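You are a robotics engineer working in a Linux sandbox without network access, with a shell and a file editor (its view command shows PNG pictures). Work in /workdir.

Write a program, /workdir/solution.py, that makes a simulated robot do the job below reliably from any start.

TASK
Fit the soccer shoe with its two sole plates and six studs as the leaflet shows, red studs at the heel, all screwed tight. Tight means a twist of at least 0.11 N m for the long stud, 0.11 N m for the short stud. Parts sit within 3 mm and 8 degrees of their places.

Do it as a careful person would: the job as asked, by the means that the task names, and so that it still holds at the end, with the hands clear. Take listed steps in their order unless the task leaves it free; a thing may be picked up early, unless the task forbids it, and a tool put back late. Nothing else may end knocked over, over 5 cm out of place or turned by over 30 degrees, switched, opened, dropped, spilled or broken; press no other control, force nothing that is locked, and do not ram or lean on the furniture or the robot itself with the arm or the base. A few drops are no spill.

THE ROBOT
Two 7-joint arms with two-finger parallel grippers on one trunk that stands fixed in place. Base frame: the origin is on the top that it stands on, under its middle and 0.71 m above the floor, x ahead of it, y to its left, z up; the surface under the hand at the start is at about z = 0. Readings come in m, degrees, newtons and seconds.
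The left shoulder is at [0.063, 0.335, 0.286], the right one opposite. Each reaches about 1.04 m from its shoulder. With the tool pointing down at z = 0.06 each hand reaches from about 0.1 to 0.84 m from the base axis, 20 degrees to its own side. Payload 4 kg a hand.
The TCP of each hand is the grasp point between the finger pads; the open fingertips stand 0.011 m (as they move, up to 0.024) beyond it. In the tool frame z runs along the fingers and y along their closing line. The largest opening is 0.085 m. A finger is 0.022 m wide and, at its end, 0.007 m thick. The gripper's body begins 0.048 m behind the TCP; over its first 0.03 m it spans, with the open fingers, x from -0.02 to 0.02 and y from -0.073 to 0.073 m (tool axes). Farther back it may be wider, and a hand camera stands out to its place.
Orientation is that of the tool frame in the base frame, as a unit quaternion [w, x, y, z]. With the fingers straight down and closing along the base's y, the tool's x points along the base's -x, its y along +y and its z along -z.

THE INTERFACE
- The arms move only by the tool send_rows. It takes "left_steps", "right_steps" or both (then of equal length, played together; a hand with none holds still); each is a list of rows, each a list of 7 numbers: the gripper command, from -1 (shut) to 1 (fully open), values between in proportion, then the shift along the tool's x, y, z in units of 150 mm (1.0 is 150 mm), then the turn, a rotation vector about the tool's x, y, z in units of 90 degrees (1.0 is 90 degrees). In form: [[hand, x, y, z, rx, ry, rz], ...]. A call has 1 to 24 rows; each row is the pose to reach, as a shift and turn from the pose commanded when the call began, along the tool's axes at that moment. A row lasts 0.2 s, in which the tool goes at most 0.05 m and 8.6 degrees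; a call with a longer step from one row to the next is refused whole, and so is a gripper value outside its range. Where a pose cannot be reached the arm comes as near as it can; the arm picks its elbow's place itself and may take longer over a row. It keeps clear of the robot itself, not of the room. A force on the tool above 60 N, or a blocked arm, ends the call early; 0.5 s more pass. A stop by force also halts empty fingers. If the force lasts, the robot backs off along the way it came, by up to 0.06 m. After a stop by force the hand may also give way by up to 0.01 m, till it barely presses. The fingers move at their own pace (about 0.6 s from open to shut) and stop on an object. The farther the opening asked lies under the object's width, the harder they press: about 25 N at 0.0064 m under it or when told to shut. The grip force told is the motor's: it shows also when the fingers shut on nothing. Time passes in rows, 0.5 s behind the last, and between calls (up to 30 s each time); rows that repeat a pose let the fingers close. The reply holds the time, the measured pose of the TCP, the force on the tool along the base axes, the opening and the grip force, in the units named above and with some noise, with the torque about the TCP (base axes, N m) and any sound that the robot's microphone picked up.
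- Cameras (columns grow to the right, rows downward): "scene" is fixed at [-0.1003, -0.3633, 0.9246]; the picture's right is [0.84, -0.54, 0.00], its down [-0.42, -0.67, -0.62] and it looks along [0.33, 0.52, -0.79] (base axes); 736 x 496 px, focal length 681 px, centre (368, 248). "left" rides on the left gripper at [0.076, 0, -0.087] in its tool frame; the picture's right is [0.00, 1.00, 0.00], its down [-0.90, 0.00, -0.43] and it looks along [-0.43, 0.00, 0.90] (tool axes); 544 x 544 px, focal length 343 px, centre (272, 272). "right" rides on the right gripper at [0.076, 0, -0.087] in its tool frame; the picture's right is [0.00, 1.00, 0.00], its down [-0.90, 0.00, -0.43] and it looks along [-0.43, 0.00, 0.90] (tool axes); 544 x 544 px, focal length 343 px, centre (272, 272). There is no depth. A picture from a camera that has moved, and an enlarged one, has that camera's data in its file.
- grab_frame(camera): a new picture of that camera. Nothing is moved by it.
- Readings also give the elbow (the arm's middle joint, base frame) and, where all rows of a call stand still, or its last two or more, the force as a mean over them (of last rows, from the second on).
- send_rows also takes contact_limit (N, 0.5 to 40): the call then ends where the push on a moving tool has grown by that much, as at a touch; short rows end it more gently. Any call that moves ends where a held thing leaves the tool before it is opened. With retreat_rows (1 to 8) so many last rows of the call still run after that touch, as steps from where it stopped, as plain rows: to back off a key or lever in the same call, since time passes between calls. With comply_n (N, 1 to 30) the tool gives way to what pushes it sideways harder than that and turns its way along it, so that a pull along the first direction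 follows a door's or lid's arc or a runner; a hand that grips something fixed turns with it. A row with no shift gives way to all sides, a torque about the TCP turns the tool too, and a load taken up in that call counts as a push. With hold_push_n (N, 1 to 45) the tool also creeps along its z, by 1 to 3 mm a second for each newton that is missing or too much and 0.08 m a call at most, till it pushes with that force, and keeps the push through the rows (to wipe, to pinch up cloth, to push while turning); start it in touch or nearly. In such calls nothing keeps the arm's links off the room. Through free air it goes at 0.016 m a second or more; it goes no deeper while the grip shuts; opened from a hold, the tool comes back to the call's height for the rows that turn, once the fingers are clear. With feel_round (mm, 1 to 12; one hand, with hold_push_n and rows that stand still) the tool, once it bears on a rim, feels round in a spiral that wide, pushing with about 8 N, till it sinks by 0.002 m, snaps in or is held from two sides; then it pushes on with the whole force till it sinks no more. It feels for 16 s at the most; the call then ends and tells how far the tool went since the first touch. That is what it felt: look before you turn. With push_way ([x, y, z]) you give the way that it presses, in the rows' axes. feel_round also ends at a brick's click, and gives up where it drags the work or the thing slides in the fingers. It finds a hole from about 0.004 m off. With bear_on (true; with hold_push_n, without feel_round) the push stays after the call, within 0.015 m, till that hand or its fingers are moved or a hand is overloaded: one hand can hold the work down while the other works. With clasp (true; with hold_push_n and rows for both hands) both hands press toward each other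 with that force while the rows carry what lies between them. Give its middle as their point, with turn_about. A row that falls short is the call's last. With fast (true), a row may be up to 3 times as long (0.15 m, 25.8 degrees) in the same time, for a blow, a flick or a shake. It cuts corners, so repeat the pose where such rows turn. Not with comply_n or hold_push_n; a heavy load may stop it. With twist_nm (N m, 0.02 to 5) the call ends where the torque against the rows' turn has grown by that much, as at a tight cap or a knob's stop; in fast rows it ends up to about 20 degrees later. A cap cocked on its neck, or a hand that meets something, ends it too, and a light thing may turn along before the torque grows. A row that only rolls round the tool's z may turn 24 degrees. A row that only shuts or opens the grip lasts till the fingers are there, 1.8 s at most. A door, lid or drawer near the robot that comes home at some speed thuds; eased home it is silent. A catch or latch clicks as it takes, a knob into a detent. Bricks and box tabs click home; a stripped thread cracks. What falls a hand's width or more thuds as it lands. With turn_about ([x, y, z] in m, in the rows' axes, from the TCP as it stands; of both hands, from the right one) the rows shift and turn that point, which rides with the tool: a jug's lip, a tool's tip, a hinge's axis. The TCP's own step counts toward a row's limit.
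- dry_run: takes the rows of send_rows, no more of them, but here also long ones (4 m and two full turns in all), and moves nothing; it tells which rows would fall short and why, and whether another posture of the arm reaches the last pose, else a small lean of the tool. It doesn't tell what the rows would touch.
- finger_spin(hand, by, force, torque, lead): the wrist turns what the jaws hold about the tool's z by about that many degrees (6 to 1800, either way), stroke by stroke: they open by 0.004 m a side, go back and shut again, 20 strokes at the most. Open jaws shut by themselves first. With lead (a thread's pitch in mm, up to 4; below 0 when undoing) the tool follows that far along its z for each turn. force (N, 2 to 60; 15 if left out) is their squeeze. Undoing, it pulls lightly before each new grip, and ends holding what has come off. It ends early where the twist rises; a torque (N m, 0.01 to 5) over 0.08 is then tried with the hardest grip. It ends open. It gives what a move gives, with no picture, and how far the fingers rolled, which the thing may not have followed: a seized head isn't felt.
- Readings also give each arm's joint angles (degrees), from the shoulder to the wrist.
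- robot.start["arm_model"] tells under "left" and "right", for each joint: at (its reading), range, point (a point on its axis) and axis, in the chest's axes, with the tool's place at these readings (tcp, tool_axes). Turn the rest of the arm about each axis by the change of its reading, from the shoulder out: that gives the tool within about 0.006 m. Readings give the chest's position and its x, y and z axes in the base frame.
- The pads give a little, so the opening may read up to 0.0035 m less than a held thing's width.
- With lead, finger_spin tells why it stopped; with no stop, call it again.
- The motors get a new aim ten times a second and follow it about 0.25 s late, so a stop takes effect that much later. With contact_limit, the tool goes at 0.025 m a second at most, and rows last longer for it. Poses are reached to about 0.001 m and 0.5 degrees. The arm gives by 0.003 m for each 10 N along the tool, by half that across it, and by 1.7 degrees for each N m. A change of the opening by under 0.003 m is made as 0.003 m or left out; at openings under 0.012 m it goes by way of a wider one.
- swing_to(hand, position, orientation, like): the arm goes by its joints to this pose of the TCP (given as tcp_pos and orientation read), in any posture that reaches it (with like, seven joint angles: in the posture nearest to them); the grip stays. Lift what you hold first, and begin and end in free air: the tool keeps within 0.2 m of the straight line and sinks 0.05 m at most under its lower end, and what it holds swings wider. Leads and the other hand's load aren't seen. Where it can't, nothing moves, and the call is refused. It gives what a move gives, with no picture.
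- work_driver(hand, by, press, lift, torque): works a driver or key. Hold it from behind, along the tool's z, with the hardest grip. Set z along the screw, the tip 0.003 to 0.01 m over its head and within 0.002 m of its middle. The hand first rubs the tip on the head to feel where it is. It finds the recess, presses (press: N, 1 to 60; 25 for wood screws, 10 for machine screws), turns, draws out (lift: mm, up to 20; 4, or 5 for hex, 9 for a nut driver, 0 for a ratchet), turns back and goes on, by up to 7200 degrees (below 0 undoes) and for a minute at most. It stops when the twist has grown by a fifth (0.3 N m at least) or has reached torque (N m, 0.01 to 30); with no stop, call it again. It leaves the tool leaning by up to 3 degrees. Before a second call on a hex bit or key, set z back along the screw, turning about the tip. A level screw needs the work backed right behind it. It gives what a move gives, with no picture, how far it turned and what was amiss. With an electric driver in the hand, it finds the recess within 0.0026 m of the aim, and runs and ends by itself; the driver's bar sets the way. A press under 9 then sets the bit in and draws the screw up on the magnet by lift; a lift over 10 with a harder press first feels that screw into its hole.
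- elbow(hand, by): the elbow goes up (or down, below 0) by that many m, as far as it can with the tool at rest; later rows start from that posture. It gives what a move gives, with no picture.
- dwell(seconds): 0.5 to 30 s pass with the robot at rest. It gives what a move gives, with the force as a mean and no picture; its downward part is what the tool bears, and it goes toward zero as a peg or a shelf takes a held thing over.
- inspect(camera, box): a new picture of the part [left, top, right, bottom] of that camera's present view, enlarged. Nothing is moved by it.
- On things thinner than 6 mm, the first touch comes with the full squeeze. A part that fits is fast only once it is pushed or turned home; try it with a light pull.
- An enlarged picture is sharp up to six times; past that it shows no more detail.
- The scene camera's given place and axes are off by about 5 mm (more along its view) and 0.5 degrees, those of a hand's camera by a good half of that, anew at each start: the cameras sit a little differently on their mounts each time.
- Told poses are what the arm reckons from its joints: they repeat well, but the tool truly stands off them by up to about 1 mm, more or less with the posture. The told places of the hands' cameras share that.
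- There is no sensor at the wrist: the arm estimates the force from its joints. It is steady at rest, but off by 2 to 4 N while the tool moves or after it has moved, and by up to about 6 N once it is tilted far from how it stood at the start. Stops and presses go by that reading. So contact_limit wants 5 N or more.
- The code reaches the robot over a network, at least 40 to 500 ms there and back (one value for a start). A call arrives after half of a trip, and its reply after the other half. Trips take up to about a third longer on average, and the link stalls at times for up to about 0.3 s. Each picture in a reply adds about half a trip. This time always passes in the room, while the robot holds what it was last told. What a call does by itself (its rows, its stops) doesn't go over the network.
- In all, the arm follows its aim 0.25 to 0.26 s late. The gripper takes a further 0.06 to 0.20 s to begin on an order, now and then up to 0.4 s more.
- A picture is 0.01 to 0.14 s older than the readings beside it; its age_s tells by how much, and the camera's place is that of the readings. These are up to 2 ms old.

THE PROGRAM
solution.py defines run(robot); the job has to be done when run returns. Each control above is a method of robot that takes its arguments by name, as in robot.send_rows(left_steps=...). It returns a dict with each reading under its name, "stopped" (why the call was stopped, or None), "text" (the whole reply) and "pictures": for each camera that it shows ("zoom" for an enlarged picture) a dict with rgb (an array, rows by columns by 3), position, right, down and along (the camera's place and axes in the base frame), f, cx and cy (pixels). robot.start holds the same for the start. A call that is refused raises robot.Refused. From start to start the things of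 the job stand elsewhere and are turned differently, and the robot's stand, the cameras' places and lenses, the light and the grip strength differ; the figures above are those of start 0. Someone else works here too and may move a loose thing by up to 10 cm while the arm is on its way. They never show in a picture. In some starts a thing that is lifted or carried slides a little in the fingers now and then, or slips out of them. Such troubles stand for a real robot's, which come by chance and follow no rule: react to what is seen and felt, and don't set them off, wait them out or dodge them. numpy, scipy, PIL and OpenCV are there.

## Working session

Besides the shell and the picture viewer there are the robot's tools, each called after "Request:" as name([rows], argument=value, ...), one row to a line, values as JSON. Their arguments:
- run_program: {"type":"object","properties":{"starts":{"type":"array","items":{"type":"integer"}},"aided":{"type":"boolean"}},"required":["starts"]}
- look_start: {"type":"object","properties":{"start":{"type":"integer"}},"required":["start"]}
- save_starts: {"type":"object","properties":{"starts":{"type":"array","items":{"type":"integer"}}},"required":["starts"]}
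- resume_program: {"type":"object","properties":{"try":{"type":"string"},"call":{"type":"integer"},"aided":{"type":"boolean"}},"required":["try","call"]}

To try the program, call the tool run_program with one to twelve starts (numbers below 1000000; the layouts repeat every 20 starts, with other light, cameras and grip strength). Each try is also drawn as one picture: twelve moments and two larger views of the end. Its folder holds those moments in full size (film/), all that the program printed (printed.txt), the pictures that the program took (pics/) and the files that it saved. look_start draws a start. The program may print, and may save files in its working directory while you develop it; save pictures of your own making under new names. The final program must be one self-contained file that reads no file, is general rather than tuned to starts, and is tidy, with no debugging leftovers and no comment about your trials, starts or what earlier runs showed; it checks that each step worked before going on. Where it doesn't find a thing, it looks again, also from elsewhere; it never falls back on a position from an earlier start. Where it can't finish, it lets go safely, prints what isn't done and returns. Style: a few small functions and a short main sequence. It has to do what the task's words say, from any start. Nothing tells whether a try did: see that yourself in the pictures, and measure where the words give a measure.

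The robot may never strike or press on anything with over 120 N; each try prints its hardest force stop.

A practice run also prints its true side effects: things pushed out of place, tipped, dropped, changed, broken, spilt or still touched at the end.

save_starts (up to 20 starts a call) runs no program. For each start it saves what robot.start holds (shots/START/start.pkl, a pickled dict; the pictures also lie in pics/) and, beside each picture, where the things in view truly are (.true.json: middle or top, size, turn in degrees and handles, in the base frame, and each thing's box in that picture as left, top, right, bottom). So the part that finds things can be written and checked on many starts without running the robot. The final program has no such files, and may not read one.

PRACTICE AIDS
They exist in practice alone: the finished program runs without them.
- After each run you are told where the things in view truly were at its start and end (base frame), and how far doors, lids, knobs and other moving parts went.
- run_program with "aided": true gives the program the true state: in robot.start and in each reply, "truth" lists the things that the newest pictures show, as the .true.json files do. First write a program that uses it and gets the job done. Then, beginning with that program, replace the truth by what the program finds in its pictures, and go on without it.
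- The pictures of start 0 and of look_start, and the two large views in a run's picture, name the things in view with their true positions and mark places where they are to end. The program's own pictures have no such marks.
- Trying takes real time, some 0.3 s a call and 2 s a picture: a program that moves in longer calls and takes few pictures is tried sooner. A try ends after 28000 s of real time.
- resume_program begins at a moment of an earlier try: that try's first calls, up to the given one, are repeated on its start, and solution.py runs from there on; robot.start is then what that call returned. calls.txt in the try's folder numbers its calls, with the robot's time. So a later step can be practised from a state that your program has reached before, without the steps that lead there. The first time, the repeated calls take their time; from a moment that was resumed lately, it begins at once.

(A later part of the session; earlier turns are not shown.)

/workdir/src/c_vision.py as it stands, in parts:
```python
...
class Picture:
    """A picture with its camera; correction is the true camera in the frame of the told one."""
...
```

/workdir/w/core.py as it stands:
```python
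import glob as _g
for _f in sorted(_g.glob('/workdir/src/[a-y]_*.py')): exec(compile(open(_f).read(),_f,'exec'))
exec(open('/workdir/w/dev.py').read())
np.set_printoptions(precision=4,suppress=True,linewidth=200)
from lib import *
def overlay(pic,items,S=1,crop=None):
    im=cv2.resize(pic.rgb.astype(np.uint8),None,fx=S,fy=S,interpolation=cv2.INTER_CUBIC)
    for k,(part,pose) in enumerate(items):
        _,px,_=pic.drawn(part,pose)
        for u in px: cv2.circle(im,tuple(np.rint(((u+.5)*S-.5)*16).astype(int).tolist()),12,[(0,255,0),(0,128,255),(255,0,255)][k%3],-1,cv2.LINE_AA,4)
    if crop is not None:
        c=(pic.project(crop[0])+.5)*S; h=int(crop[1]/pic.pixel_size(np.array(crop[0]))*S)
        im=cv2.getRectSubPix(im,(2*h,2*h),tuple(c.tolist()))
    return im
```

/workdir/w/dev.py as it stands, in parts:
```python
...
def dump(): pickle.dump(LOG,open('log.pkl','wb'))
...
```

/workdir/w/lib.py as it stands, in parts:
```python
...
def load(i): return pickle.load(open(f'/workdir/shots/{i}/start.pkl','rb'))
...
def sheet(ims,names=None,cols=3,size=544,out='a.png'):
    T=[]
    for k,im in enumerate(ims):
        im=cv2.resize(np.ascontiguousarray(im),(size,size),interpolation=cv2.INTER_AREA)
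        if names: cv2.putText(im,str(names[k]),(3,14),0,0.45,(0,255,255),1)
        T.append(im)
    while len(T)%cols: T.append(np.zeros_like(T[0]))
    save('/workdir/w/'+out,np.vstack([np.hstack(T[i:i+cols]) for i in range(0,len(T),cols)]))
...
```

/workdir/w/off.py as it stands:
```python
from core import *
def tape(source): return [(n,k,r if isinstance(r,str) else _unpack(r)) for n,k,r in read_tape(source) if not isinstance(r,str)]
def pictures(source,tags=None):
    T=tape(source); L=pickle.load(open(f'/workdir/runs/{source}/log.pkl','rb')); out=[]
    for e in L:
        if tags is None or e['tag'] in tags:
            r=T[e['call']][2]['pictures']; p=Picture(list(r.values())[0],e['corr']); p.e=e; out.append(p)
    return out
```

Request:
run_program(starts=[1,2,5,6,7,8,10,11,12,13,15,17], aided=true)

```text
start 1: the program ran to its end; ended at 161 s after 80 calls; force stops 0; side effects: none; picture: runs/015_start1/film.png
truly, at the start (base frame, m): heel plate middle [0.382, 0.327, 0.013], turned -170.0 degrees; clamped soccer shoe middle [0.342, 0.1, 0.086], turned -90.0 degrees; forefoot plate middle [0.337, -0.112, 0.013], turned -90.0 degrees; long stud middle [0.16, 0.215, 0.008], turned 96.0 degrees; long stud middle [0.141, 0.038, 0.01], turned 123.0 degrees; short stud middle [0.184, 0.286, 0.013], turned -134.0 degrees; short stud middle [0.17, 0.157, 0.01], turned 98.0 degrees; short stud middle [0.232, 0.07, 0.013], turned -90.0 degrees; short stud middle [0.178, -0.04, 0.013], turned -128.0 degrees; stud leaflet middle [0.59, 0.361, 0.264], turned -94.0 degrees; front short carton flap middle [0.525, -0.171, 0.145], turned to -0.0 degrees (shut 0.0, open 160.0); left long carton flap middle [0.678, -0.097, 0.15], turned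 to 0.0 degrees (shut 0.0, open 160.0); packing tape middle [0.681, -0.163, 0.147], its own corners [[0.457, -0.138, 0.106], [0.461, -0.21, 0.106], [0.905, -0.189, 0.106], [0.901, -0.117, 0.106]], 90% lying open; Tempo Run packing slip middle [0.693, -0.163, 0.126], its own corners [[0.556, -0.274, 0.126], [0.835, -0.267, 0.127], [0.83, -0.051, 0.127], [0.551, -0.059, 0.126]], 100% lying open; shoe box lid middle [0.655, 0.346, 0.125], turned to -0.0 degrees (shut 0.0, open 165.0); right long carton flap middle [0.684, -0.23, 0.15], turned to 0.0 degrees (shut 0.0, open 160.0)
truly, at the end (base frame, m): heel plate middle [0.382, 0.327, 0.013], turned -170.0 degrees; clamped soccer shoe middle [0.342, 0.1, 0.086], turned -90.0 degrees; forefoot plate middle [0.337, -0.112, 0.013], turned -90.0 degrees; long stud middle [0.16, 0.215, 0.008], turned 96.0 degrees; long stud middle [0.141, 0.038, 0.01], turned 123.0 degrees; short stud middle [0.184, 0.286, 0.013], turned -134.0 degrees; short stud middle [0.17, 0.157, 0.01], turned 98.0 degrees; short stud middle [0.232, 0.07, 0.013], turned -90.0 degrees; short stud middle [0.178, -0.04, 0.013], turned -128.0 degrees; cream work board middle [0.302, 0.1, 0.003], turned -90.0 degrees; stud leaflet middle [0.59, 0.361, 0.264], turned -94.0 degrees; red t-shirt middle [0.224, 0.779, 0.04], its own corners (two of the hem, then the upper outer ends) [[0.305, 0.734, 0.006], [0.137, 0.709, 0.016], [0.16, 0.766, 0.005], [0.26, 0.779, 0.005]], the middle of its top edge [0.137, 0.839, 0.01], 19% lying open; shoe box lid middle [0.655, 0.346, 0.125], turned to -0.0 degrees (shut 0.0, open 165.0)
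truly, parts that move: front short carton flap turns from 0 (shut) to 160 (open) degrees: -0 at the start, -0 to -0 on the way, -0 at the end; left long carton flap turns from 0 (shut) to 160 (open) degrees: 0 at the start, 0 to 0 on the way, 0 at the end; shoe box lid turns from 0 (shut) to 165 (open) degrees: -0 at the start, -0 to -0 on the way, -0 at the end; right long carton flap turns from 0 (shut) to 160 (open) degrees: 0 at the start, 0 to 0 on the way, 0 at the end
#72 REFUSED swing_to it found no way there; nothing moved
#72 the right hand found no way to [0.04 0.18 0.23]
#79 6 [('l', [0.16, 0.215, 0.008], 90), ('s', [0.17, 0.157, 0.01], 27)]

start 2: the program ran to its end; ended at 164 s after 84 calls; force stops 0; side effects: none; picture: runs/015_start2/film.png
truly, at the start (base frame, m): heel plate middle [0.337, 0.215, 0.013], turned -90.0 degrees; clamped soccer shoe middle [0.342, 0.0, 0.086], turned -90.0 degrees; forefoot plate middle [0.311, -0.222, 0.013], turned 176.0 degrees; long stud middle [0.163, 0.132, 0.01], turned -146.0 degrees; long stud middle [0.156, -0.153, 0.008], turned -77.0 degrees; short stud middle [0.19, 0.189, 0.013], turned -19.0 degrees; short stud middle [0.232, 0.03, 0.013], turned -90.0 degrees; short stud middle [0.183, -0.033, 0.013], turned -156.0 degrees; short stud middle [0.216, -0.089, 0.013], turned 116.0 degrees; stud leaflet middle [0.585, 0.258, 0.264], turned -95.0 degrees; front short carton flap middle [0.525, -0.271, 0.145], turned to -0.0 degrees (shut 0.0, open 160.0); cream work board middle [0.302, 0.0, 0.003], turned -90.0 degrees; shoe box lid middle [0.65, 0.242, 0.125], turned to -0.0 degrees (shut 0.0, open 165.0); left long carton flap middle [0.678, -0.197, 0.15], turned to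 0.0 degrees (shut 0.0, open 160.0)
truly, at the end (base frame, m): heel plate middle [0.337, 0.215, 0.013], turned -90.0 degrees; clamped soccer shoe middle [0.342, 0.0, 0.086], turned -90.0 degrees; forefoot plate middle [0.311, -0.222, 0.013], turned 176.0 degrees; long stud middle [0.163, 0.132, 0.01], turned -146.0 degrees; long stud middle [0.156, -0.153, 0.008], turned -77.0 degrees; short stud middle [0.19, 0.189, 0.013], turned -19.0 degrees; short stud middle [0.232, 0.03, 0.013], turned -90.0 degrees; short stud middle [0.183, -0.033, 0.013], turned -156.0 degrees; short stud middle [0.216, -0.089, 0.013], turned 116.0 degrees; red t-shirt middle [0.224, 0.679, 0.04], its own corners (two of the hem, then the upper outer ends) [[0.305, 0.634, 0.006], [0.137, 0.609, 0.016], [0.16, 0.666, 0.005], [0.26, 0.679, 0.005]], the middle of its top edge [0.137, 0.739, 0.01], 19% lying open; cream work board middle [0.302, 0.0, 0.003], turned -90.0 degrees; stud leaflet middle [0.585, 0.258, 0.264], turned -95.0 degrees
truly, parts that move: front short carton flap turns from 0 (shut) to 160 (open) degrees: -0 at the start, -0 to -0 on the way, -0 at the end; shoe box lid turns from 0 (shut) to 165 (open) degrees: -0 at the start, -0 to -0 on the way, -0 at the end; left long carton flap turns from 0 (shut) to 160 (open) degrees: 0 at the start, 0 to 0 on the way, 0 at the end; right long carton flap turns from 0 (shut) to 160 (open) degrees: 0 at the start, 0 to 0 on the way, 0 at the end
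#84 6 [('l', [0.156, -0.153, 0.008], 90)]

start 5: the program ran to its end; ended at 134 s after 84 calls; force stops 0; side effects: none; picture: runs/015_start5/film.png
truly, at the start (base frame, m): heel plate middle [0.356, 0.236, 0.013], turned -4.0 degrees; clamped soccer shoe middle [0.342, 0.0, 0.086], turned -90.0 degrees; forefoot plate middle [0.337, -0.212, 0.013], turned -90.0 degrees; long stud middle [0.232, 0.09, 0.016], turned -90.0 degrees; long stud middle [0.111, -0.057, 0.01], turned 1.0 degrees; short stud middle [0.198, 0.117, 0.013], turned 150.0 degrees; short stud middle [0.151, 0.077, 0.007], turned 62.0 degrees; short stud middle [0.178, -0.023, 0.013], turned -14.0 degrees; short stud middle [0.16, -0.189, 0.007], turned 37.0 degrees; stud leaflet middle [0.605, 0.257, 0.264], turned -96.0 degrees; cream work board middle [0.302, 0.0, 0.003], turned -90.0 degrees; front short carton flap middle [0.525, -0.271, 0.145], turned to -0.0 degrees (shut 0.0, open 160.0); shoe box lid middle [0.67, 0.24, 0.125], turned to -0.0 degrees (shut 0.0, open 165.0); left long carton flap middle [0.678, -0.197, 0.15], turned to 0.0 degrees (shut 0.0, open 160.0)
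truly, at the end (base frame, m): heel plate middle [0.356, 0.236, 0.013], turned -4.0 degrees; clamped soccer shoe middle [0.342, 0.0, 0.086], turned -90.0 degrees; forefoot plate middle [0.337, -0.212, 0.013], turned -90.0 degrees; long stud middle [0.232, 0.09, 0.016], turned -90.0 degrees; long stud middle [0.111, -0.057, 0.01], turned 1.0 degrees; short stud middle [0.198, 0.117, 0.013], turned 150.0 degrees; short stud middle [0.151, 0.077, 0.007], turned 62.0 degrees; short stud middle [0.178, -0.023, 0.013], turned -14.0 degrees; short stud middle [0.16, -0.189, 0.007], turned 37.0 degrees; cream work board middle [0.302, 0.0, 0.003], turned -90.0 degrees; red t-shirt middle [0.224, 0.679, 0.04], its own corners (two of the hem, then the upper outer ends) [[0.305, 0.634, 0.006], [0.137, 0.609, 0.016], [0.16, 0.666, 0.005], [0.26, 0.679, 0.005]], the middle of its top edge [0.137, 0.739, 0.01], 19% lying open; stud leaflet middle [0.605, 0.257, 0.264], turned -96.0 degrees
truly, parts that move: front short carton flap turns from 0 (shut) to 160 (open) degrees: -0 at the start, -0 to -0 on the way, -0 at the end; shoe box lid turns from 0 (shut) to 165 (open) degrees: -0 at the start, -0 to -0 on the way, -0 at the end; left long carton flap turns from 0 (shut) to 160 (open) degrees: 0 at the start, 0 to 0 on the way, 0 at the end; right long carton flap turns from 0 (shut) to 160 (open) degrees: 0 at the start, 0 to 0 on the way, 0 at the end
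#84 6 [('s', [0.151, 0.077, 0.007], 180)]

start 6: the program ran to its end; ended at 138 s after 84 calls; force stops 0; side effects: none; picture: runs/015_start6/film.png
truly, at the start (base frame, m): heel plate middle [0.32, 0.189, 0.013], turned -77.0 degrees; clamped soccer shoe middle [0.292, -0.05, 0.086], turned -90.0 degrees; forefoot plate middle [0.259, -0.292, 0.013], turned -91.0 degrees; long stud middle [0.158, 0.027, 0.016], turned -63.0 degrees; long stud middle [0.054, -0.114, 0.01], turned -114.0 degrees; short stud middle [0.178, 0.142, 0.013], turned -149.0 degrees; short stud middle [0.192, -0.03, 0.013], turned -90.0 degrees; short stud middle [0.154, -0.073, 0.013], turned 149.0 degrees; front short carton flap middle [0.475, -0.321, 0.145], turned to -0.0 degrees (shut 0.0, open 160.0); stud leaflet middle [0.573, 0.205, 0.264], turned -95.0 degrees; right long carton flap middle [0.634, -0.38, 0.15], turned to 0.0 degrees (shut 0.0, open 160.0); packing tape middle [0.631, -0.313, 0.147], its own corners [[0.407, -0.288, 0.106], [0.411, -0.36, 0.106], [0.855, -0.339, 0.106], [0.851, -0.267, 0.106]], 90% lying open; shoe box lid middle [0.638, 0.189, 0.125], turned to -0.0 degrees (shut 0.0, open 165.0); Tempo Run packing slip middle [0.643, -0.313, 0.126], its own corners [[0.506, -0.424, 0.126], [0.785, -0.417, 0.127], [0.78, -0.201, 0.127], [0.501, -0.209, 0.126]], 100% lying open; left long carton flap middle [0.628, -0.247, 0.15], turned to 0.0 degrees (shut 0.0, open 160.0); shipping carton middle [0.631, -0.313, 0.074], turned -87.0 degrees
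truly, at the end (base frame, m): heel plate middle [0.32, 0.189, 0.013], turned -77.0 degrees; clamped soccer shoe middle [0.292, -0.05, 0.086], turned -90.0 degrees; forefoot plate middle [0.259, -0.292, 0.013], turned -91.0 degrees; long stud middle [0.158, 0.027, 0.016], turned -63.0 degrees; long stud middle [0.054, -0.114, 0.01], turned -114.0 degrees; short stud middle [0.178, 0.142, 0.013], turned -149.0 degrees; short stud middle [0.192, -0.03, 0.013], turned -90.0 degrees; short stud middle [0.154, -0.073, 0.013], turned 149.0 degrees; short stud middle [0.179, -0.188, 0.013], turned 101.0 degrees; red t-shirt middle [0.174, 0.629, 0.04], its own corners (two of the hem, then the upper outer ends) [[0.255, 0.584, 0.006], [0.087, 0.559, 0.016], [0.11, 0.616, 0.005], [0.21, 0.629, 0.005]], the middle of its top edge [0.087, 0.689, 0.01], 19% lying open; cream work board middle [0.252, -0.05, 0.003], turned -90.0 degrees; stud leaflet middle [0.573, 0.205, 0.264], turned -95.0 degrees
truly, parts that move: front short carton flap turns from 0 (shut) to 160 (open) degrees: -0 at the start, -0 to -0 on the way, -0 at the end; right long carton flap turns from 0 (shut) to 160 (open) degrees: 0 at the start, 0 to 0 on the way, 0 at the end; shoe box lid turns from 0 (shut) to 165 (open) degrees: -0 at the start, -0 to -0 on the way, -0 at the end; left long carton flap turns from 0 (shut) to 160 (open) degrees: 0 at the start, 0 to 0 on the way, 0 at the end
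#84 6 []

start 7: the program ran to its end; ended at 184 s after 83 calls; force stops 0; side effects: none; picture: runs/015_start7/film.png
truly, at the start (base frame, m): heel plate middle [0.337, 0.315, 0.013], turned -90.0 degrees; clamped soccer shoe middle [0.323, 0.1, 0.086], turned -94.0 degrees; forefoot plate middle [0.337, -0.112, 0.013], turned -90.0 degrees; long stud middle [0.161, 0.231, 0.01], turned 174.0 degrees; short stud middle [0.186, 0.278, 0.013], turned -150.0 degrees; short stud middle [0.185, 0.173, 0.013], turned -43.0 degrees; short stud middle [0.128, 0.007, 0.007], turned -86.0 degrees; short stud middle [0.159, -0.073, 0.007], turned 96.0 degrees; front short carton flap middle [0.525, -0.171, 0.145], turned to -0.0 degrees (shut 0.0, open 160.0); left long carton flap middle [0.678, -0.097, 0.15], turned to 0.0 degrees (shut 0.0, open 160.0); stud leaflet middle [0.559, 0.351, 0.264], turned -90.0 degrees; packing tape middle [0.681, -0.163, 0.147], its own corners [[0.457, -0.138, 0.106], [0.461, -0.21, 0.106], [0.905, -0.189, 0.106], [0.901, -0.117, 0.106]], 90% lying open; Tempo Run packing slip middle [0.693, -0.163, 0.126], its own corners [[0.556, -0.274, 0.126], [0.835, -0.267, 0.127], [0.83, -0.051, 0.127], [0.551, -0.059, 0.126]], 100% lying open; right long carton flap middle [0.684, -0.23, 0.15], turned to 0.0 degrees (shut 0.0, open 160.0); shipping carton middle [0.681, -0.163, 0.074], turned -87.0 degrees
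truly, at the end (base frame, m): heel plate middle [0.337, 0.315, 0.013], turned -90.0 degrees; clamped soccer shoe middle [0.323, 0.1, 0.086], turned -94.0 degrees; forefoot plate middle [0.337, -0.112, 0.013], turned -90.0 degrees; long stud middle [0.161, 0.231, 0.01], turned 174.0 degrees; long stud middle [0.088, 0.031, 0.01], turned 69.0 degrees; short stud middle [0.186, 0.278, 0.013], turned -150.0 degrees; short stud middle [0.185, 0.173, 0.013], turned -43.0 degrees; short stud middle [0.128, 0.007, 0.007], turned -86.0 degrees; short stud middle [0.159, -0.073, 0.007], turned 96.0 degrees; cream work board middle [0.302, 0.1, 0.003], turned -90.0 degrees; stud leaflet middle [0.559, 0.351, 0.264], turned -90.0 degrees; red t-shirt middle [0.224, 0.779, 0.04], its own corners (two of the hem, then the upper outer ends) [[0.305, 0.734, 0.006], [0.137, 0.709, 0.016], [0.16, 0.766, 0.005], [0.26, 0.779, 0.005]], the middle of its top edge [0.137, 0.839, 0.01], 19% lying open; shoe box lid middle [0.625, 0.34, 0.125], turned to -0.0 degrees (shut 0.0, open 165.0)
truly, parts that move: front short carton flap turns from 0 (shut) to 160 (open) degrees: -0 at the start, -0 to -0 on the way, -0 at the end; left long carton flap turns from 0 (shut) to 160 (open) degrees: 0 at the start, 0 to 0 on the way, 0 at the end; right long carton flap turns from 0 (shut) to 160 (open) degrees: 0 at the start, 0 to 0 on the way, 0 at the end; shoe box lid turns from 0 (shut) to 165 (open) degrees: -0 at the start, -0 to -0 on the way, -0 at the end
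#75 REFUSED swing_to it found no way there; nothing moved
#75 the right hand found no way to [0.04 0.2  0.23]
#82 6 []

start 8: the program ran to its end; ended at 150 s after 84 calls; force stops 0; side effects: none; picture: runs/015_start8/film.png
truly, at the start (base frame, m): heel plate middle [0.382, 0.232, 0.013], turned 110.0 degrees; clamped soccer shoe middle [0.342, 0.0, 0.086], turned -90.0 degrees; forefoot plate middle [0.337, -0.212, 0.013], turned -90.0 degrees; long stud middle [0.247, 0.077, 0.016], turned 76.0 degrees; long stud middle [0.154, -0.017, 0.008], turned 85.0 degrees; short stud middle [0.21, 0.142, 0.013], turned -78.0 degrees; short stud middle [0.195, 0.02, 0.013], turned 124.0 degrees; short stud middle [0.23, -0.067, 0.013], turned 22.0 degrees; short stud middle [0.202, -0.182, 0.013], turned 140.0 degrees; front short carton flap middle [0.525, -0.271, 0.145], turned to -0.0 degrees (shut 0.0, open 160.0); stud leaflet middle [0.591, 0.247, 0.264], turned -90.0 degrees; left long carton flap middle [0.678, -0.197, 0.15], turned to 0.0 degrees (shut 0.0, open 160.0); packing tape middle [0.681, -0.263, 0.147], its own corners [[0.457, -0.238, 0.106], [0.461, -0.31, 0.106], [0.905, -0.289, 0.106], [0.901, -0.217, 0.106]], 90% lying open; right long carton flap middle [0.684, -0.33, 0.15], turned to 0.0 degrees (shut 0.0, open 160.0); Tempo Run packing slip middle [0.693, -0.263, 0.126], its own corners [[0.556, -0.374, 0.126], [0.835, -0.367, 0.127], [0.83, -0.151, 0.127], [0.551, -0.159, 0.126]], 100% lying open; shipping carton middle [0.681, -0.263, 0.074], turned -87.0 degrees
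truly, at the end (base frame, m): heel plate middle [0.382, 0.232, 0.013], turned 110.0 degrees; clamped soccer shoe middle [0.342, 0.0, 0.086], turned -90.0 degrees; forefoot plate middle [0.337, -0.212, 0.013], turned -90.0 degrees; long stud middle [0.247, 0.077, 0.016], turned 76.0 degrees; long stud middle [0.154, -0.017, 0.008], turned 85.0 degrees; short stud middle [0.21, 0.142, 0.013], turned -78.0 degrees; short stud middle [0.195, 0.02, 0.013], turned 124.0 degrees; short stud middle [0.23, -0.067, 0.013], turned 22.0 degrees; short stud middle [0.202, -0.182, 0.013], turned 140.0 degrees; cream work board middle [0.302, 0.0, 0.003], turned -90.0 degrees; stud leaflet middle [0.591, 0.247, 0.264], turned -90.0 degrees
truly, parts that move: front short carton flap turns from 0 (shut) to 160 (open) degrees: -0 at the start, -0 to -0 on the way, -0 at the end; left long carton flap turns from 0 (shut) to 160 (open) degrees: 0 at the start, 0 to 0 on the way, 0 at the end; right long carton flap turns from 0 (shut) to 160 (open) degrees: 0 at the start, 0 to 0 on the way, 0 at the end; shoe box lid turns from 0 (shut) to 165 (open) degrees: -0 at the start, -0 to -0 on the way, -0 at the end
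#84 6 [('l', [0.154, -0.017, 0.008], 112)]

start 10: the program ran to its end; ended at 143 s after 85 calls; force stops 0; side effects: none; picture: runs/015_start10/film.png
truly, at the start (base frame, m): heel plate middle [0.341, 0.315, 0.013], turned -90.0 degrees; clamped soccer shoe middle [0.345, 0.1, 0.086], turned -90.0 degrees; forefoot plate middle [0.338, -0.112, 0.013], turned -90.0 degrees; long stud middle [0.162, 0.16, 0.008], turned 73.0 degrees; long stud middle [0.161, 0.085, 0.01], turned -77.0 degrees; short stud middle [0.16, 0.234, 0.007], turned 4.0 degrees; short stud middle [0.235, 0.131, 0.013], turned -90.0 degrees; short stud middle [0.2, 0.101, 0.013], turned 65.0 degrees; short stud middle [0.137, -0.04, 0.007], turned -38.0 degrees; stud leaflet middle [0.57, 0.344, 0.264], turned -91.0 degrees; front short carton flap middle [0.525, -0.171, 0.145], turned to -0.0 degrees (shut 0.0, open 160.0); left long carton flap middle [0.678, -0.097, 0.15], turned to 0.0 degrees (shut 0.0, open 160.0); cream work board middle [0.305, 0.1, 0.003], turned -90.0 degrees
truly, at the end (base frame, m): heel plate middle [0.341, 0.315, 0.013], turned -90.0 degrees; clamped soccer shoe middle [0.345, 0.1, 0.086], turned -90.0 degrees; forefoot plate middle [0.338, -0.112, 0.013], turned -90.0 degrees; long stud middle [0.162, 0.16, 0.008], turned 73.0 degrees; long stud middle [0.161, 0.085, 0.01], turned -77.0 degrees; short stud middle [0.16, 0.234, 0.007], turned 4.0 degrees; short stud middle [0.235, 0.131, 0.013], turned -90.0 degrees; short stud middle [0.2, 0.101, 0.013], turned 65.0 degrees; short stud middle [0.137, -0.04, 0.007], turned -38.0 degrees; cream work board middle [0.305, 0.1, 0.003], turned -90.0 degrees; stud leaflet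 middle [0.57, 0.344, 0.264], turned -91.0 degrees; shoe box lid middle [0.636, 0.332, 0.125], turned to -0.0 degrees (shut 0.0, open 165.0)
truly, parts that move: front short carton flap turns from 0 (shut) to 160 (open) degrees: -0 at the start, -0 to -0 on the way, -0 at the end; left long carton flap turns from 0 (shut) to 160 (open) degrees: 0 at the start, 0 to 0 on the way, 0 at the end; shoe box lid turns from 0 (shut) to 165 (open) degrees: -0 at the start, -0 to -0 on the way, -0 at the end; right long carton flap turns from 0 (shut) to 160 (open) degrees: 0 at the start, 0 to 0 on the way, 0 at the end
#85 6 [('l', [0.162, 0.16, 0.008], 90)]

start 11: the program ran to its end; ended at 166 s after 84 calls; force stops 0; side effects: none; picture: runs/015_start11/film.png
truly, at the start (base frame, m): heel plate middle [0.343, 0.237, 0.013], turned -93.0 degrees; clamped soccer shoe middle [0.357, 0.023, 0.086], turned 90.0 degrees; forefoot plate middle [0.319, -0.189, 0.013], turned -93.0 degrees; long stud middle [0.183, 0.14, 0.016], turned 10.0 degrees; long stud middle [0.17, -0.004, 0.016], turned 118.0 degrees; short stud middle [0.186, 0.192, 0.013], turned 34.0 degrees; short stud middle [0.218, 0.086, 0.013], turned -82.0 degrees; short stud middle [0.164, 0.049, 0.01], turned 62.0 degrees; short stud middle [0.178, -0.113, 0.013], turned 103.0 degrees; front short carton flap middle [0.525, -0.221, 0.145], turned to -0.0 degrees (shut 0.0, open 160.0); stud leaflet middle [0.597, 0.304, 0.264], turned -92.0 degrees; left long carton flap middle [0.678, -0.147, 0.15], turned to 0.0 degrees (shut 0.0, open 160.0); packing tape middle [0.681, -0.213, 0.147], its own corners [[0.457, -0.188, 0.106], [0.461, -0.26, 0.106], [0.905, -0.239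, 0.106], [0.901, -0.167, 0.106]], 90% lying open; Tempo Run packing slip middle [0.693, -0.213, 0.126], its own corners [[0.556, -0.324, 0.126], [0.835, -0.317, 0.127], [0.83, -0.101, 0.127], [0.551, -0.109, 0.126]], 100% lying open; right long carton flap middle [0.684, -0.28, 0.15], turned to 0.0 degrees (shut 0.0, open 160.0); shoe box lid middle [0.663, 0.291, 0.125], turned to -0.0 degrees (shut 0.0, open 165.0)
truly, at the end (base frame, m): heel plate middle [0.343, 0.237, 0.013], turned -93.0 degrees; clamped soccer shoe middle [0.357, 0.023, 0.086], turned 90.0 degrees; forefoot plate middle [0.319, -0.189, 0.013], turned -93.0 degrees; long stud middle [0.183, 0.14, 0.016], turned 10.0 degrees; long stud middle [0.17, -0.004, 0.016], turned 118.0 degrees; short stud middle [0.186, 0.192, 0.013], turned 34.0 degrees; short stud middle [0.218, 0.086, 0.013], turned -82.0 degrees; short stud middle [0.164, 0.049, 0.01], turned 62.0 degrees; short stud middle [0.178, -0.113, 0.013], turned 103.0 degrees; cream work board middle [0.296, 0.024, 0.003], turned -93.0 degrees; red t-shirt middle [0.224, 0.729, 0.04], its own corners (two of the hem, then the upper outer ends) [[0.305, 0.684, 0.006], [0.137, 0.659, 0.016], [0.16, 0.716, 0.005], [0.26, 0.729, 0.005]], the middle of its top edge [0.137, 0.789, 0.01], 19% lying open; stud leaflet middle [0.597, 0.304, 0.264], turned -92.0 degrees
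truly, parts that move: front short carton flap turns from 0 (shut) to 160 (open) degrees: -0 at the start, -0 to -0 on the way, -0 at the end; left long carton flap turns from 0 (shut) to 160 (open) degrees: 0 at the start, 0 to 0 on the way, 0 at the end; right long carton flap turns from 0 (shut) to 160 (open) degrees: 0 at the start, 0 to 0 on the way, 0 at the end; shoe box lid turns from 0 (shut) to 165 (open) degrees: -0 at the start, -0 to -0 on the way, -0 at the end
#84 6 [('s', [0.164, 0.049, 0.01], 26)]

start 12: the program ran to its end; ended at 159 s after 79 calls; force stops 0; side effects: none; picture: runs/015_start12/film.png
truly, at the start (base frame, m): heel plate middle [0.272, 0.315, 0.013], turned 150.0 degrees; clamped soccer shoe middle [0.292, 0.1, 0.086], turned -90.0 degrees; forefoot plate middle [0.287, -0.112, 0.013], turned -90.0 degrees; long stud middle [0.165, 0.205, 0.016], turned 86.0 degrees; long stud middle [0.106, 0.018, 0.008], turned -94.0 degrees; short stud middle [0.182, 0.25, 0.013], turned -90.0 degrees; short stud middle [0.116, 0.142, 0.007], turned 101.0 degrees; short stud middle [0.157, 0.094, 0.013], turned -155.0 degrees; short stud middle [0.135, -0.035, 0.013], turned -26.0 degrees; front short carton flap middle [0.475, -0.171, 0.145], turned to -0.0 degrees (shut 0.0, open 160.0); stud leaflet middle [0.561, 0.351, 0.264], turned -94.0 degrees; left long carton flap middle [0.628, -0.097, 0.15], turned to 0.0 degrees (shut 0.0, open 160.0); packing tape middle [0.631, -0.163, 0.147], its own corners [[0.407, -0.138, 0.106], [0.411, -0.21, 0.106], [0.855, -0.189, 0.106], [0.851, -0.117, 0.106]], 90% lying open; Tempo Run packing slip middle [0.643, -0.163, 0.126], its own corners [[0.506, -0.274, 0.126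], [0.785, -0.267, 0.127], [0.78, -0.051, 0.127], [0.501, -0.059, 0.126]], 100% lying open; right long carton flap middle [0.634, -0.23, 0.15], turned to 0.0 degrees (shut 0.0, open 160.0); cream work board middle [0.252, 0.1, 0.003], turned -90.0 degrees
truly, at the end (base frame, m): heel plate middle [0.272, 0.315, 0.013], turned 150.0 degrees; clamped soccer shoe middle [0.292, 0.1, 0.086], turned -90.0 degrees; forefoot plate middle [0.287, -0.112, 0.013], turned -90.0 degrees; long stud middle [0.165, 0.205, 0.016], turned 86.0 degrees; long stud middle [0.106, 0.018, 0.008], turned -94.0 degrees; short stud middle [0.182, 0.25, 0.013], turned -90.0 degrees; short stud middle [0.116, 0.142, 0.007], turned 101.0 degrees; short stud middle [0.157, 0.094, 0.013], turned -155.0 degrees; short stud middle [0.135, -0.035, 0.013], turned -26.0 degrees; cream work board middle [0.252, 0.1, 0.003], turned -90.0 degrees; stud leaflet middle [0.561, 0.351, 0.264], turned -94.0 degrees; red t-shirt middle [0.174, 0.779, 0.04], its own corners (two of the hem, then the upper outer ends) [[0.255, 0.734, 0.006], [0.087, 0.709, 0.016], [0.11, 0.766, 0.005], [0.21, 0.779, 0.005]], the middle of its top edge [0.087, 0.839, 0.01], 19% lying open; shoe box lid middle [0.626, 0.336, 0.125], turned to -0.0 degrees (shut 0.0, open 165.0)
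truly, parts that move: front short carton flap turns from 0 (shut) to 160 (open) degrees: -0 at the start, -0 to -0 on the way, -0 at the end; left long carton flap turns from 0 (shut) to 160 (open) degrees: 0 at the start, 0 to 0 on the way, 0 at the end; right long carton flap turns from 0 (shut) to 160 (open) degrees: 0 at the start, 0 to 0 on the way, 0 at the end; shoe box lid turns from 0 (shut) to 165 (open) degrees: -0 at the start, -0 to -0 on the way, -0 at the end
#72 REFUSED swing_to it found no way there; nothing moved
#72 the right hand found no way to [0.04 0.17 0.23]
#78 6 [('l', [0.106, 0.018, 0.008], 90)]

start 13: the program ran to its end; ended at 166 s after 85 calls; force stops 0; side effects: none; picture: runs/015_start13/film.png
truly, at the start (base frame, m): heel plate middle [0.388, 0.377, 0.013], turned 111.0 degrees; clamped soccer shoe middle [0.342, 0.15, 0.086], turned -90.0 degrees; forefoot plate middle [0.337, -0.062, 0.013], turned -90.0 degrees; long stud middle [0.245, 0.275, 0.016], turned 78.0 degrees; long stud middle [0.164, 0.05, 0.008], turned -95.0 degrees; short stud middle [0.181, 0.337, 0.013], turned -37.0 degrees; short stud middle [0.221, 0.221, 0.013], turned -109.0 degrees; short stud middle [0.162, 0.089, 0.007], turned 84.0 degrees; short stud middle [0.193, -0.024, 0.013], turned -24.0 degrees; front short carton flap middle [0.525, -0.121, 0.145], turned to -0.0 degrees (shut 0.0, open 160.0); stud leaflet middle [0.586, 0.399, 0.264], turned -93.0 degrees; left long carton flap middle [0.678, -0.047, 0.15], turned to 0.0 degrees (shut 0.0, open 160.0); cream work board middle [0.302, 0.15, 0.003], turned -90.0 degrees; packing tape middle [0.681, -0.113, 0.147], its own corners [[0.457, -0.088, 0.106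], [0.461, -0.16, 0.106], [0.905, -0.139, 0.106], [0.901, -0.067, 0.106]], 90% lying open; Tempo Run packing slip middle [0.693, -0.113, 0.126], its own corners [[0.556, -0.224, 0.126], [0.835, -0.217, 0.127], [0.83, -0.001, 0.127], [0.551, -0.008, 0.126]], 100% lying open; right long carton flap middle [0.684, -0.18, 0.15], turned to 0.0 degrees (shut 0.0, open 160.0)
truly, at the end (base frame, m): heel plate middle [0.388, 0.377, 0.013], turned 111.0 degrees; clamped soccer shoe middle [0.342, 0.15, 0.086], turned -90.0 degrees; forefoot plate middle [0.337, -0.062, 0.013], turned -90.0 degrees; long stud middle [0.245, 0.275, 0.016], turned 78.0 degrees; long stud middle [0.164, 0.05, 0.008], turned -95.0 degrees; short stud middle [0.181, 0.337, 0.013], turned -37.0 degrees; short stud middle [0.221, 0.221, 0.013], turned -109.0 degrees; short stud middle [0.162, 0.089, 0.007], turned 84.0 degrees; short stud middle [0.193, -0.024, 0.013], turned -24.0 degrees; cream work board middle [0.302, 0.15, 0.003], turned -90.0 degrees; stud leaflet middle [0.586, 0.399, 0.264], turned -93.0 degrees; shoe box lid middle [0.651, 0.384, 0.125], turned to -0.0 degrees (shut 0.0, open 165.0); red t-shirt middle [0.223, 0.829, 0.04], its own corners (two of the hem, then the upper outer ends) [[0.305, 0.784, 0.006], [0.137, 0.76, 0.016], [0.16, 0.816, 0.005], [0.26, 0.829, 0.005]], the middle of its top edge [0.137, 0.889, 0.01], 19% lying open
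truly, parts that move: front short carton flap turns from 0 (shut) to 160 (open) degrees: -0 at the start, -0 to -0 on the way, -0 at the end; left long carton flap turns from 0 (shut) to 160 (open) degrees: 0 at the start, 0 to 0 on the way, 0 at the end; right long carton flap turns from 0 (shut) to 160 (open) degrees: 0 at the start, 0 to 0 on the way, 0 at the end; shoe box lid turns from 0 (shut) to 165 (open) degrees: -0 at the start, -0 to -0 on the way, -0 at the end
#85 6 [('l', [0.164, 0.05, 0.008], 90)]

start 15: the program ran to its end; ended at 146 s after 79 calls; force stops 0; side effects: none; picture: runs/015_start15/film.png
truly, at the start (base frame, m): heel plate middle [0.296, 0.237, 0.013], turned -45.0 degrees; clamped soccer shoe middle [0.292, 0.0, 0.086], turned -90.0 degrees; forefoot plate middle [0.263, -0.237, 0.013], turned -179.0 degrees; long stud middle [0.118, 0.068, 0.012], turned 18.0 degrees; long stud middle [0.192, -0.124, 0.016], turned 6.0 degrees; short stud middle [0.193, 0.187, 0.013], turned 96.0 degrees; short stud middle [0.186, 0.016, 0.013], turned 37.0 degrees; short stud middle [0.144, -0.055, 0.013], turned -55.0 degrees; short stud middle [0.111, -0.169, 0.007], turned -102.0 degrees; front short carton flap middle [0.475, -0.271, 0.145], turned to -0.0 degrees (shut 0.0, open 160.0); packing tape middle [0.631, -0.263, 0.147], its own corners [[0.407, -0.238, 0.106], [0.411, -0.31, 0.106], [0.855, -0.289, 0.106], [0.851, -0.217, 0.106]], 90% lying open; right long carton flap middle [0.634, -0.33, 0.15], turned to 0.0 degrees (shut 0.0, open 160.0); left long carton flap middle [0.628, -0.197, 0.15], turned to 0.0 degrees (shut 0.0, open 160.0); stud leaflet middle [0.544, 0.257, 0.264], turned -92.0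 degrees; Tempo Run packing slip middle [0.643, -0.263, 0.126], its own corners [[0.506, -0.374, 0.126], [0.785, -0.367, 0.127], [0.78, -0.151, 0.127], [0.501, -0.158, 0.126]], 100% lying open; shipping carton middle [0.631, -0.263, 0.074], turned -87.0 degrees
truly, at the end (base frame, m): heel plate middle [0.296, 0.237, 0.013], turned -45.0 degrees; clamped soccer shoe middle [0.292, 0.0, 0.086], turned -90.0 degrees; forefoot plate middle [0.263, -0.237, 0.013], turned -179.0 degrees; long stud middle [0.118, 0.068, 0.012], turned 18.0 degrees; long stud middle [0.192, -0.124, 0.016], turned 6.0 degrees; short stud middle [0.193, 0.187, 0.013], turned 96.0 degrees; short stud middle [0.186, 0.016, 0.013], turned 37.0 degrees; short stud middle [0.144, -0.055, 0.013], turned -55.0 degrees; short stud middle [0.111, -0.169, 0.007], turned -102.0 degrees; cream work board middle [0.252, 0.0, 0.003], turned -90.0 degrees; stud leaflet middle [0.544, 0.257, 0.264], turned -92.0 degrees; red t-shirt middle [0.173, 0.679, 0.04], its own corners (two of the hem, then the upper outer ends) [[0.255, 0.634, 0.006], [0.087, 0.61, 0.016], [0.11, 0.666, 0.005], [0.21, 0.679, 0.005]], the middle of its top edge [0.087, 0.739, 0.01], 19% lying open; shoe box lid middle [0.609, 0.244, 0.125], turned to -0.0 degrees (shut 0.0, open 165.0)
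truly, parts that move: front short carton flap turns from 0 (shut) to 160 (open) degrees: -0 at the start, -0 to -0 on the way, -0 at the end; right long carton flap turns from 0 (shut) to 160 (open) degrees: 0 at the start, 0 to 0 on the way, 0 at the end; left long carton flap turns from 0 (shut) to 160 (open) degrees: 0 at the start, 0 to 0 on the way, 0 at the end; shoe box lid turns from 0 (shut) to 165 (open) degrees: -0 at the start, -0 to -0 on the way, -0 at the end
#48 REFUSED swing_to it found no way there; nothing moved
#48 the right hand found no way to [-0.01 -0.2   0.23]
#78 6 [('l', [0.118, 0.068, 0.012], 26)]

start 17: the program ran to its end; ended at 155 s after 84 calls; force stops 0; side effects: none; picture: runs/015_start17/film.png
truly, at the start (base frame, m): heel plate middle [0.361, 0.243, 0.013], turned -90.0 degrees; clamped soccer shoe middle [0.342, 0.0, 0.086], turned -90.0 degrees; forefoot plate middle [0.337, -0.212, 0.013], turned -90.0 degrees; long stud middle [0.167, 0.096, 0.012], turned 60.0 degrees; long stud middle [0.232, -0.09, 0.016], turned -90.0 degrees; short stud middle [0.205, 0.203, 0.013], turned 18.0 degrees; short stud middle [0.184, 0.019, 0.013], turned 172.0 degrees; short stud middle [0.178, -0.064, 0.013], turned -165.0 degrees; short stud middle [0.219, -0.126, 0.013], turned 159.0 degrees; stud leaflet middle [0.57, 0.254, 0.264], turned -95.0 degrees; front short carton flap middle [0.525, -0.271, 0.145], turned to -0.0 degrees (shut 0.0, open 160.0); shoe box lid middle [0.635, 0.238, 0.125], turned to -0.0 degrees (shut 0.0, open 165.0); cream work board middle [0.302, 0.0, 0.003], turned -90.0 degrees; left long carton flap middle [0.678, -0.197, 0.15], turned to 0.0 degrees (shut 0.0, open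 160.0); packing tape middle [0.681, -0.263, 0.147], its own corners [[0.457, -0.238, 0.106], [0.461, -0.31, 0.106], [0.905, -0.289, 0.106], [0.901, -0.217, 0.106]], 90% lying open
truly, at the end (base frame, m): heel plate middle [0.361, 0.243, 0.013], turned -90.0 degrees; clamped soccer shoe middle [0.342, 0.0, 0.086], turned -90.0 degrees; forefoot plate middle [0.337, -0.212, 0.013], turned -90.0 degrees; long stud middle [0.167, 0.096, 0.012], turned 60.0 degrees; long stud middle [0.232, -0.09, 0.016], turned -90.0 degrees; short stud middle [0.205, 0.203, 0.013], turned 18.0 degrees; short stud middle [0.184, 0.019, 0.013], turned 172.0 degrees; short stud middle [0.178, -0.064, 0.013], turned -165.0 degrees; short stud middle [0.219, -0.126, 0.013], turned 159.0 degrees; red t-shirt middle [0.224, 0.679, 0.04], its own corners (two of the hem, then the upper outer ends) [[0.305, 0.634, 0.006], [0.137, 0.609, 0.016], [0.16, 0.666, 0.005], [0.26, 0.679, 0.005]], the middle of its top edge [0.137, 0.739, 0.01], 19% lying open; cream work board middle [0.302, 0.0, 0.003], turned -90.0 degrees; stud leaflet middle [0.57, 0.254, 0.264], turned -95.0 degrees
truly, parts that move: front short carton flap turns from 0 (shut) to 160 (open) degrees: -0 at the start, -0 to -0 on the way, -0 at the end; shoe box lid turns from 0 (shut) to 165 (open) degrees: -0 at the start, -0 to -0 on the way, -0 at the end; left long carton flap turns from 0 (shut) to 160 (open) degrees: 0 at the start, 0 to 0 on the way, 0 at the end; right long carton flap turns from 0 (shut) to 160 (open) degrees: 0 at the start, 0 to 0 on the way, 0 at the end
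#84 6 [('l', [0.167, 0.096, 0.012], 23)]
```

```bash
cd /workdir/w && cat > prep.py <<'E'
from off import *
D={}
for d in sorted(glob.glob('/workdir/runs/015_start*')):
    s=int(d.split('start')[1]); src=d.split('/')[-1]
    P=pictures(src); 
    for p in P: p.rgb=p.rgb.astype(np.uint8)
    seen={}
    for n,k,r in tape(src):
        for t in r.get('truth') or []:
            if t['name'] in ('long stud','short stud'): seen[tuple(np.round(t['centre'],2))]=t
    D[s]=dict(studs=list(seen.values()),pics=[(p.__dict__) for p in P])
pickle.dump(D,open('D15.pkl','wb'))
E
python prep.py; cat >> off.py <<'E'
def data(name='D15.pkl'):
    D=pickle.load(open('/workdir/w/'+name,'rb'))
    for d in D.values():
        out=[]
        for x in d['pics']:
            p=Picture.__new__(Picture); p.__dict__=x; out.append(p)
        d['pics']=out
    return D
def fl(p):
    q=Picture.__new__(Picture); q.__dict__=dict(p.__dict__); q.rgb=p.rgb.astype(np.float32); q.fields={}; return q
E
cat > t7.py <<'E'
from off import *
D=data(); I=[];N=[]
for s,d in D.items():
    for p in d['pics']:
        if p.e['tag']=='stud' and (p.e['t']['tilt']>3 or (p.e['t']['name'][0]=='s' and p.e['k']==2 and s in (1,2,6,7,12,17,11))):
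            I.append(overlay(p,[],1,(np.array(p.e['t']['centre']),0.022))); N.append((s,p.e['t']['name'][0],p.e['t']['tilt']))
sheet(I,N,8,230)
E
python t7.py
```

```text
Traceback (most recent call last):
  File "/workdir/w/prep.py", line 5, in <module>
    P=pictures(src);
  File "/workdir/w/off.py", line 4, in pictures
    T=tape(source); L=pickle.load(open(f'/workdir/runs/{source}/log.pkl','rb')); out=[]
  File "/workdir/w/off.py", line 2, in tape
    def tape(source): return [(n,k,r if isinstance(r,str) else _unpack(r)) for n,k,r in read_tape(source) if not isinstance(r,str)]
                                                               ^^^^^^^
NameError: name '_unpack' is not defined
Traceback (most recent call last):
  File "/workdir/w/t7.py", line 2, in <module>
    D=data(); I=[];N=[]
  File "/workdir/w/off.py", line 10, in data
    D=pickle.load(open('/workdir/w/'+name,'rb'))
                  ~~~~^^^^^^^^^^^^^^^^^^^^^^^^^
FileNotFoundError: [Errno 2] No such file or directory: '/workdir/w/D15.pkl'
```

View /workdir/w/a.png

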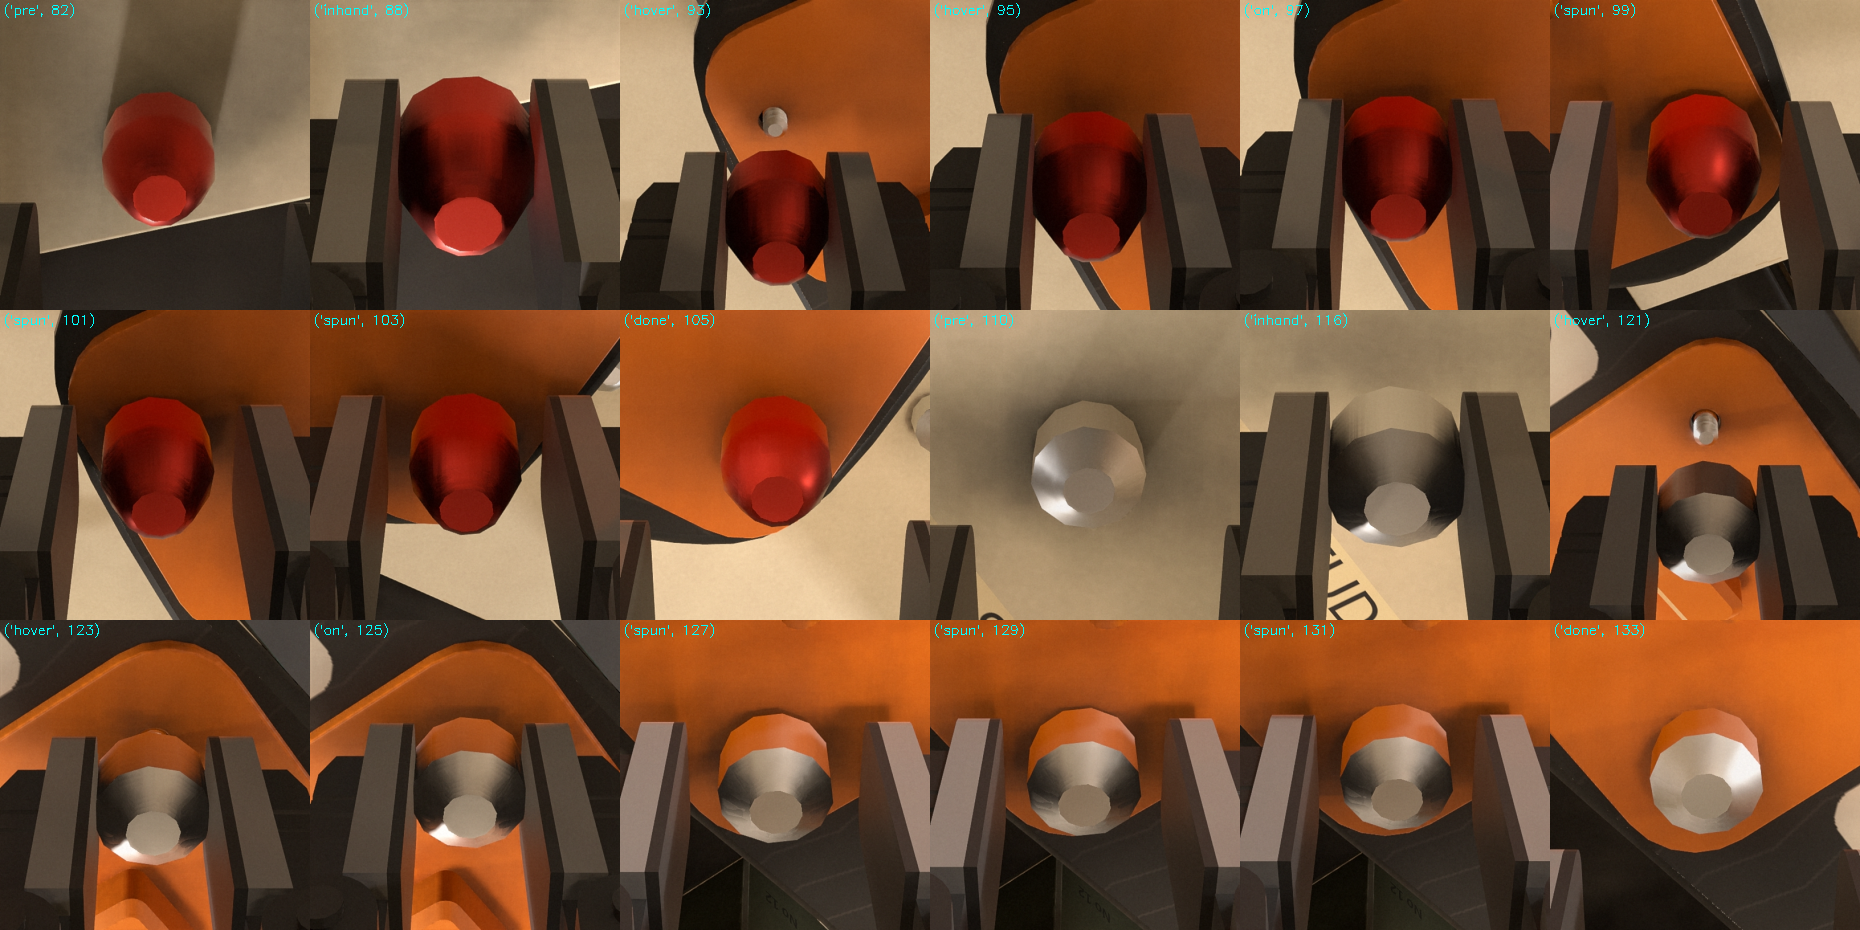

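```bash
cd /workdir/w && sed -i '1a from core import _unpack' off.py && python prep.py && python t7.py
```

```text
(no output)
```

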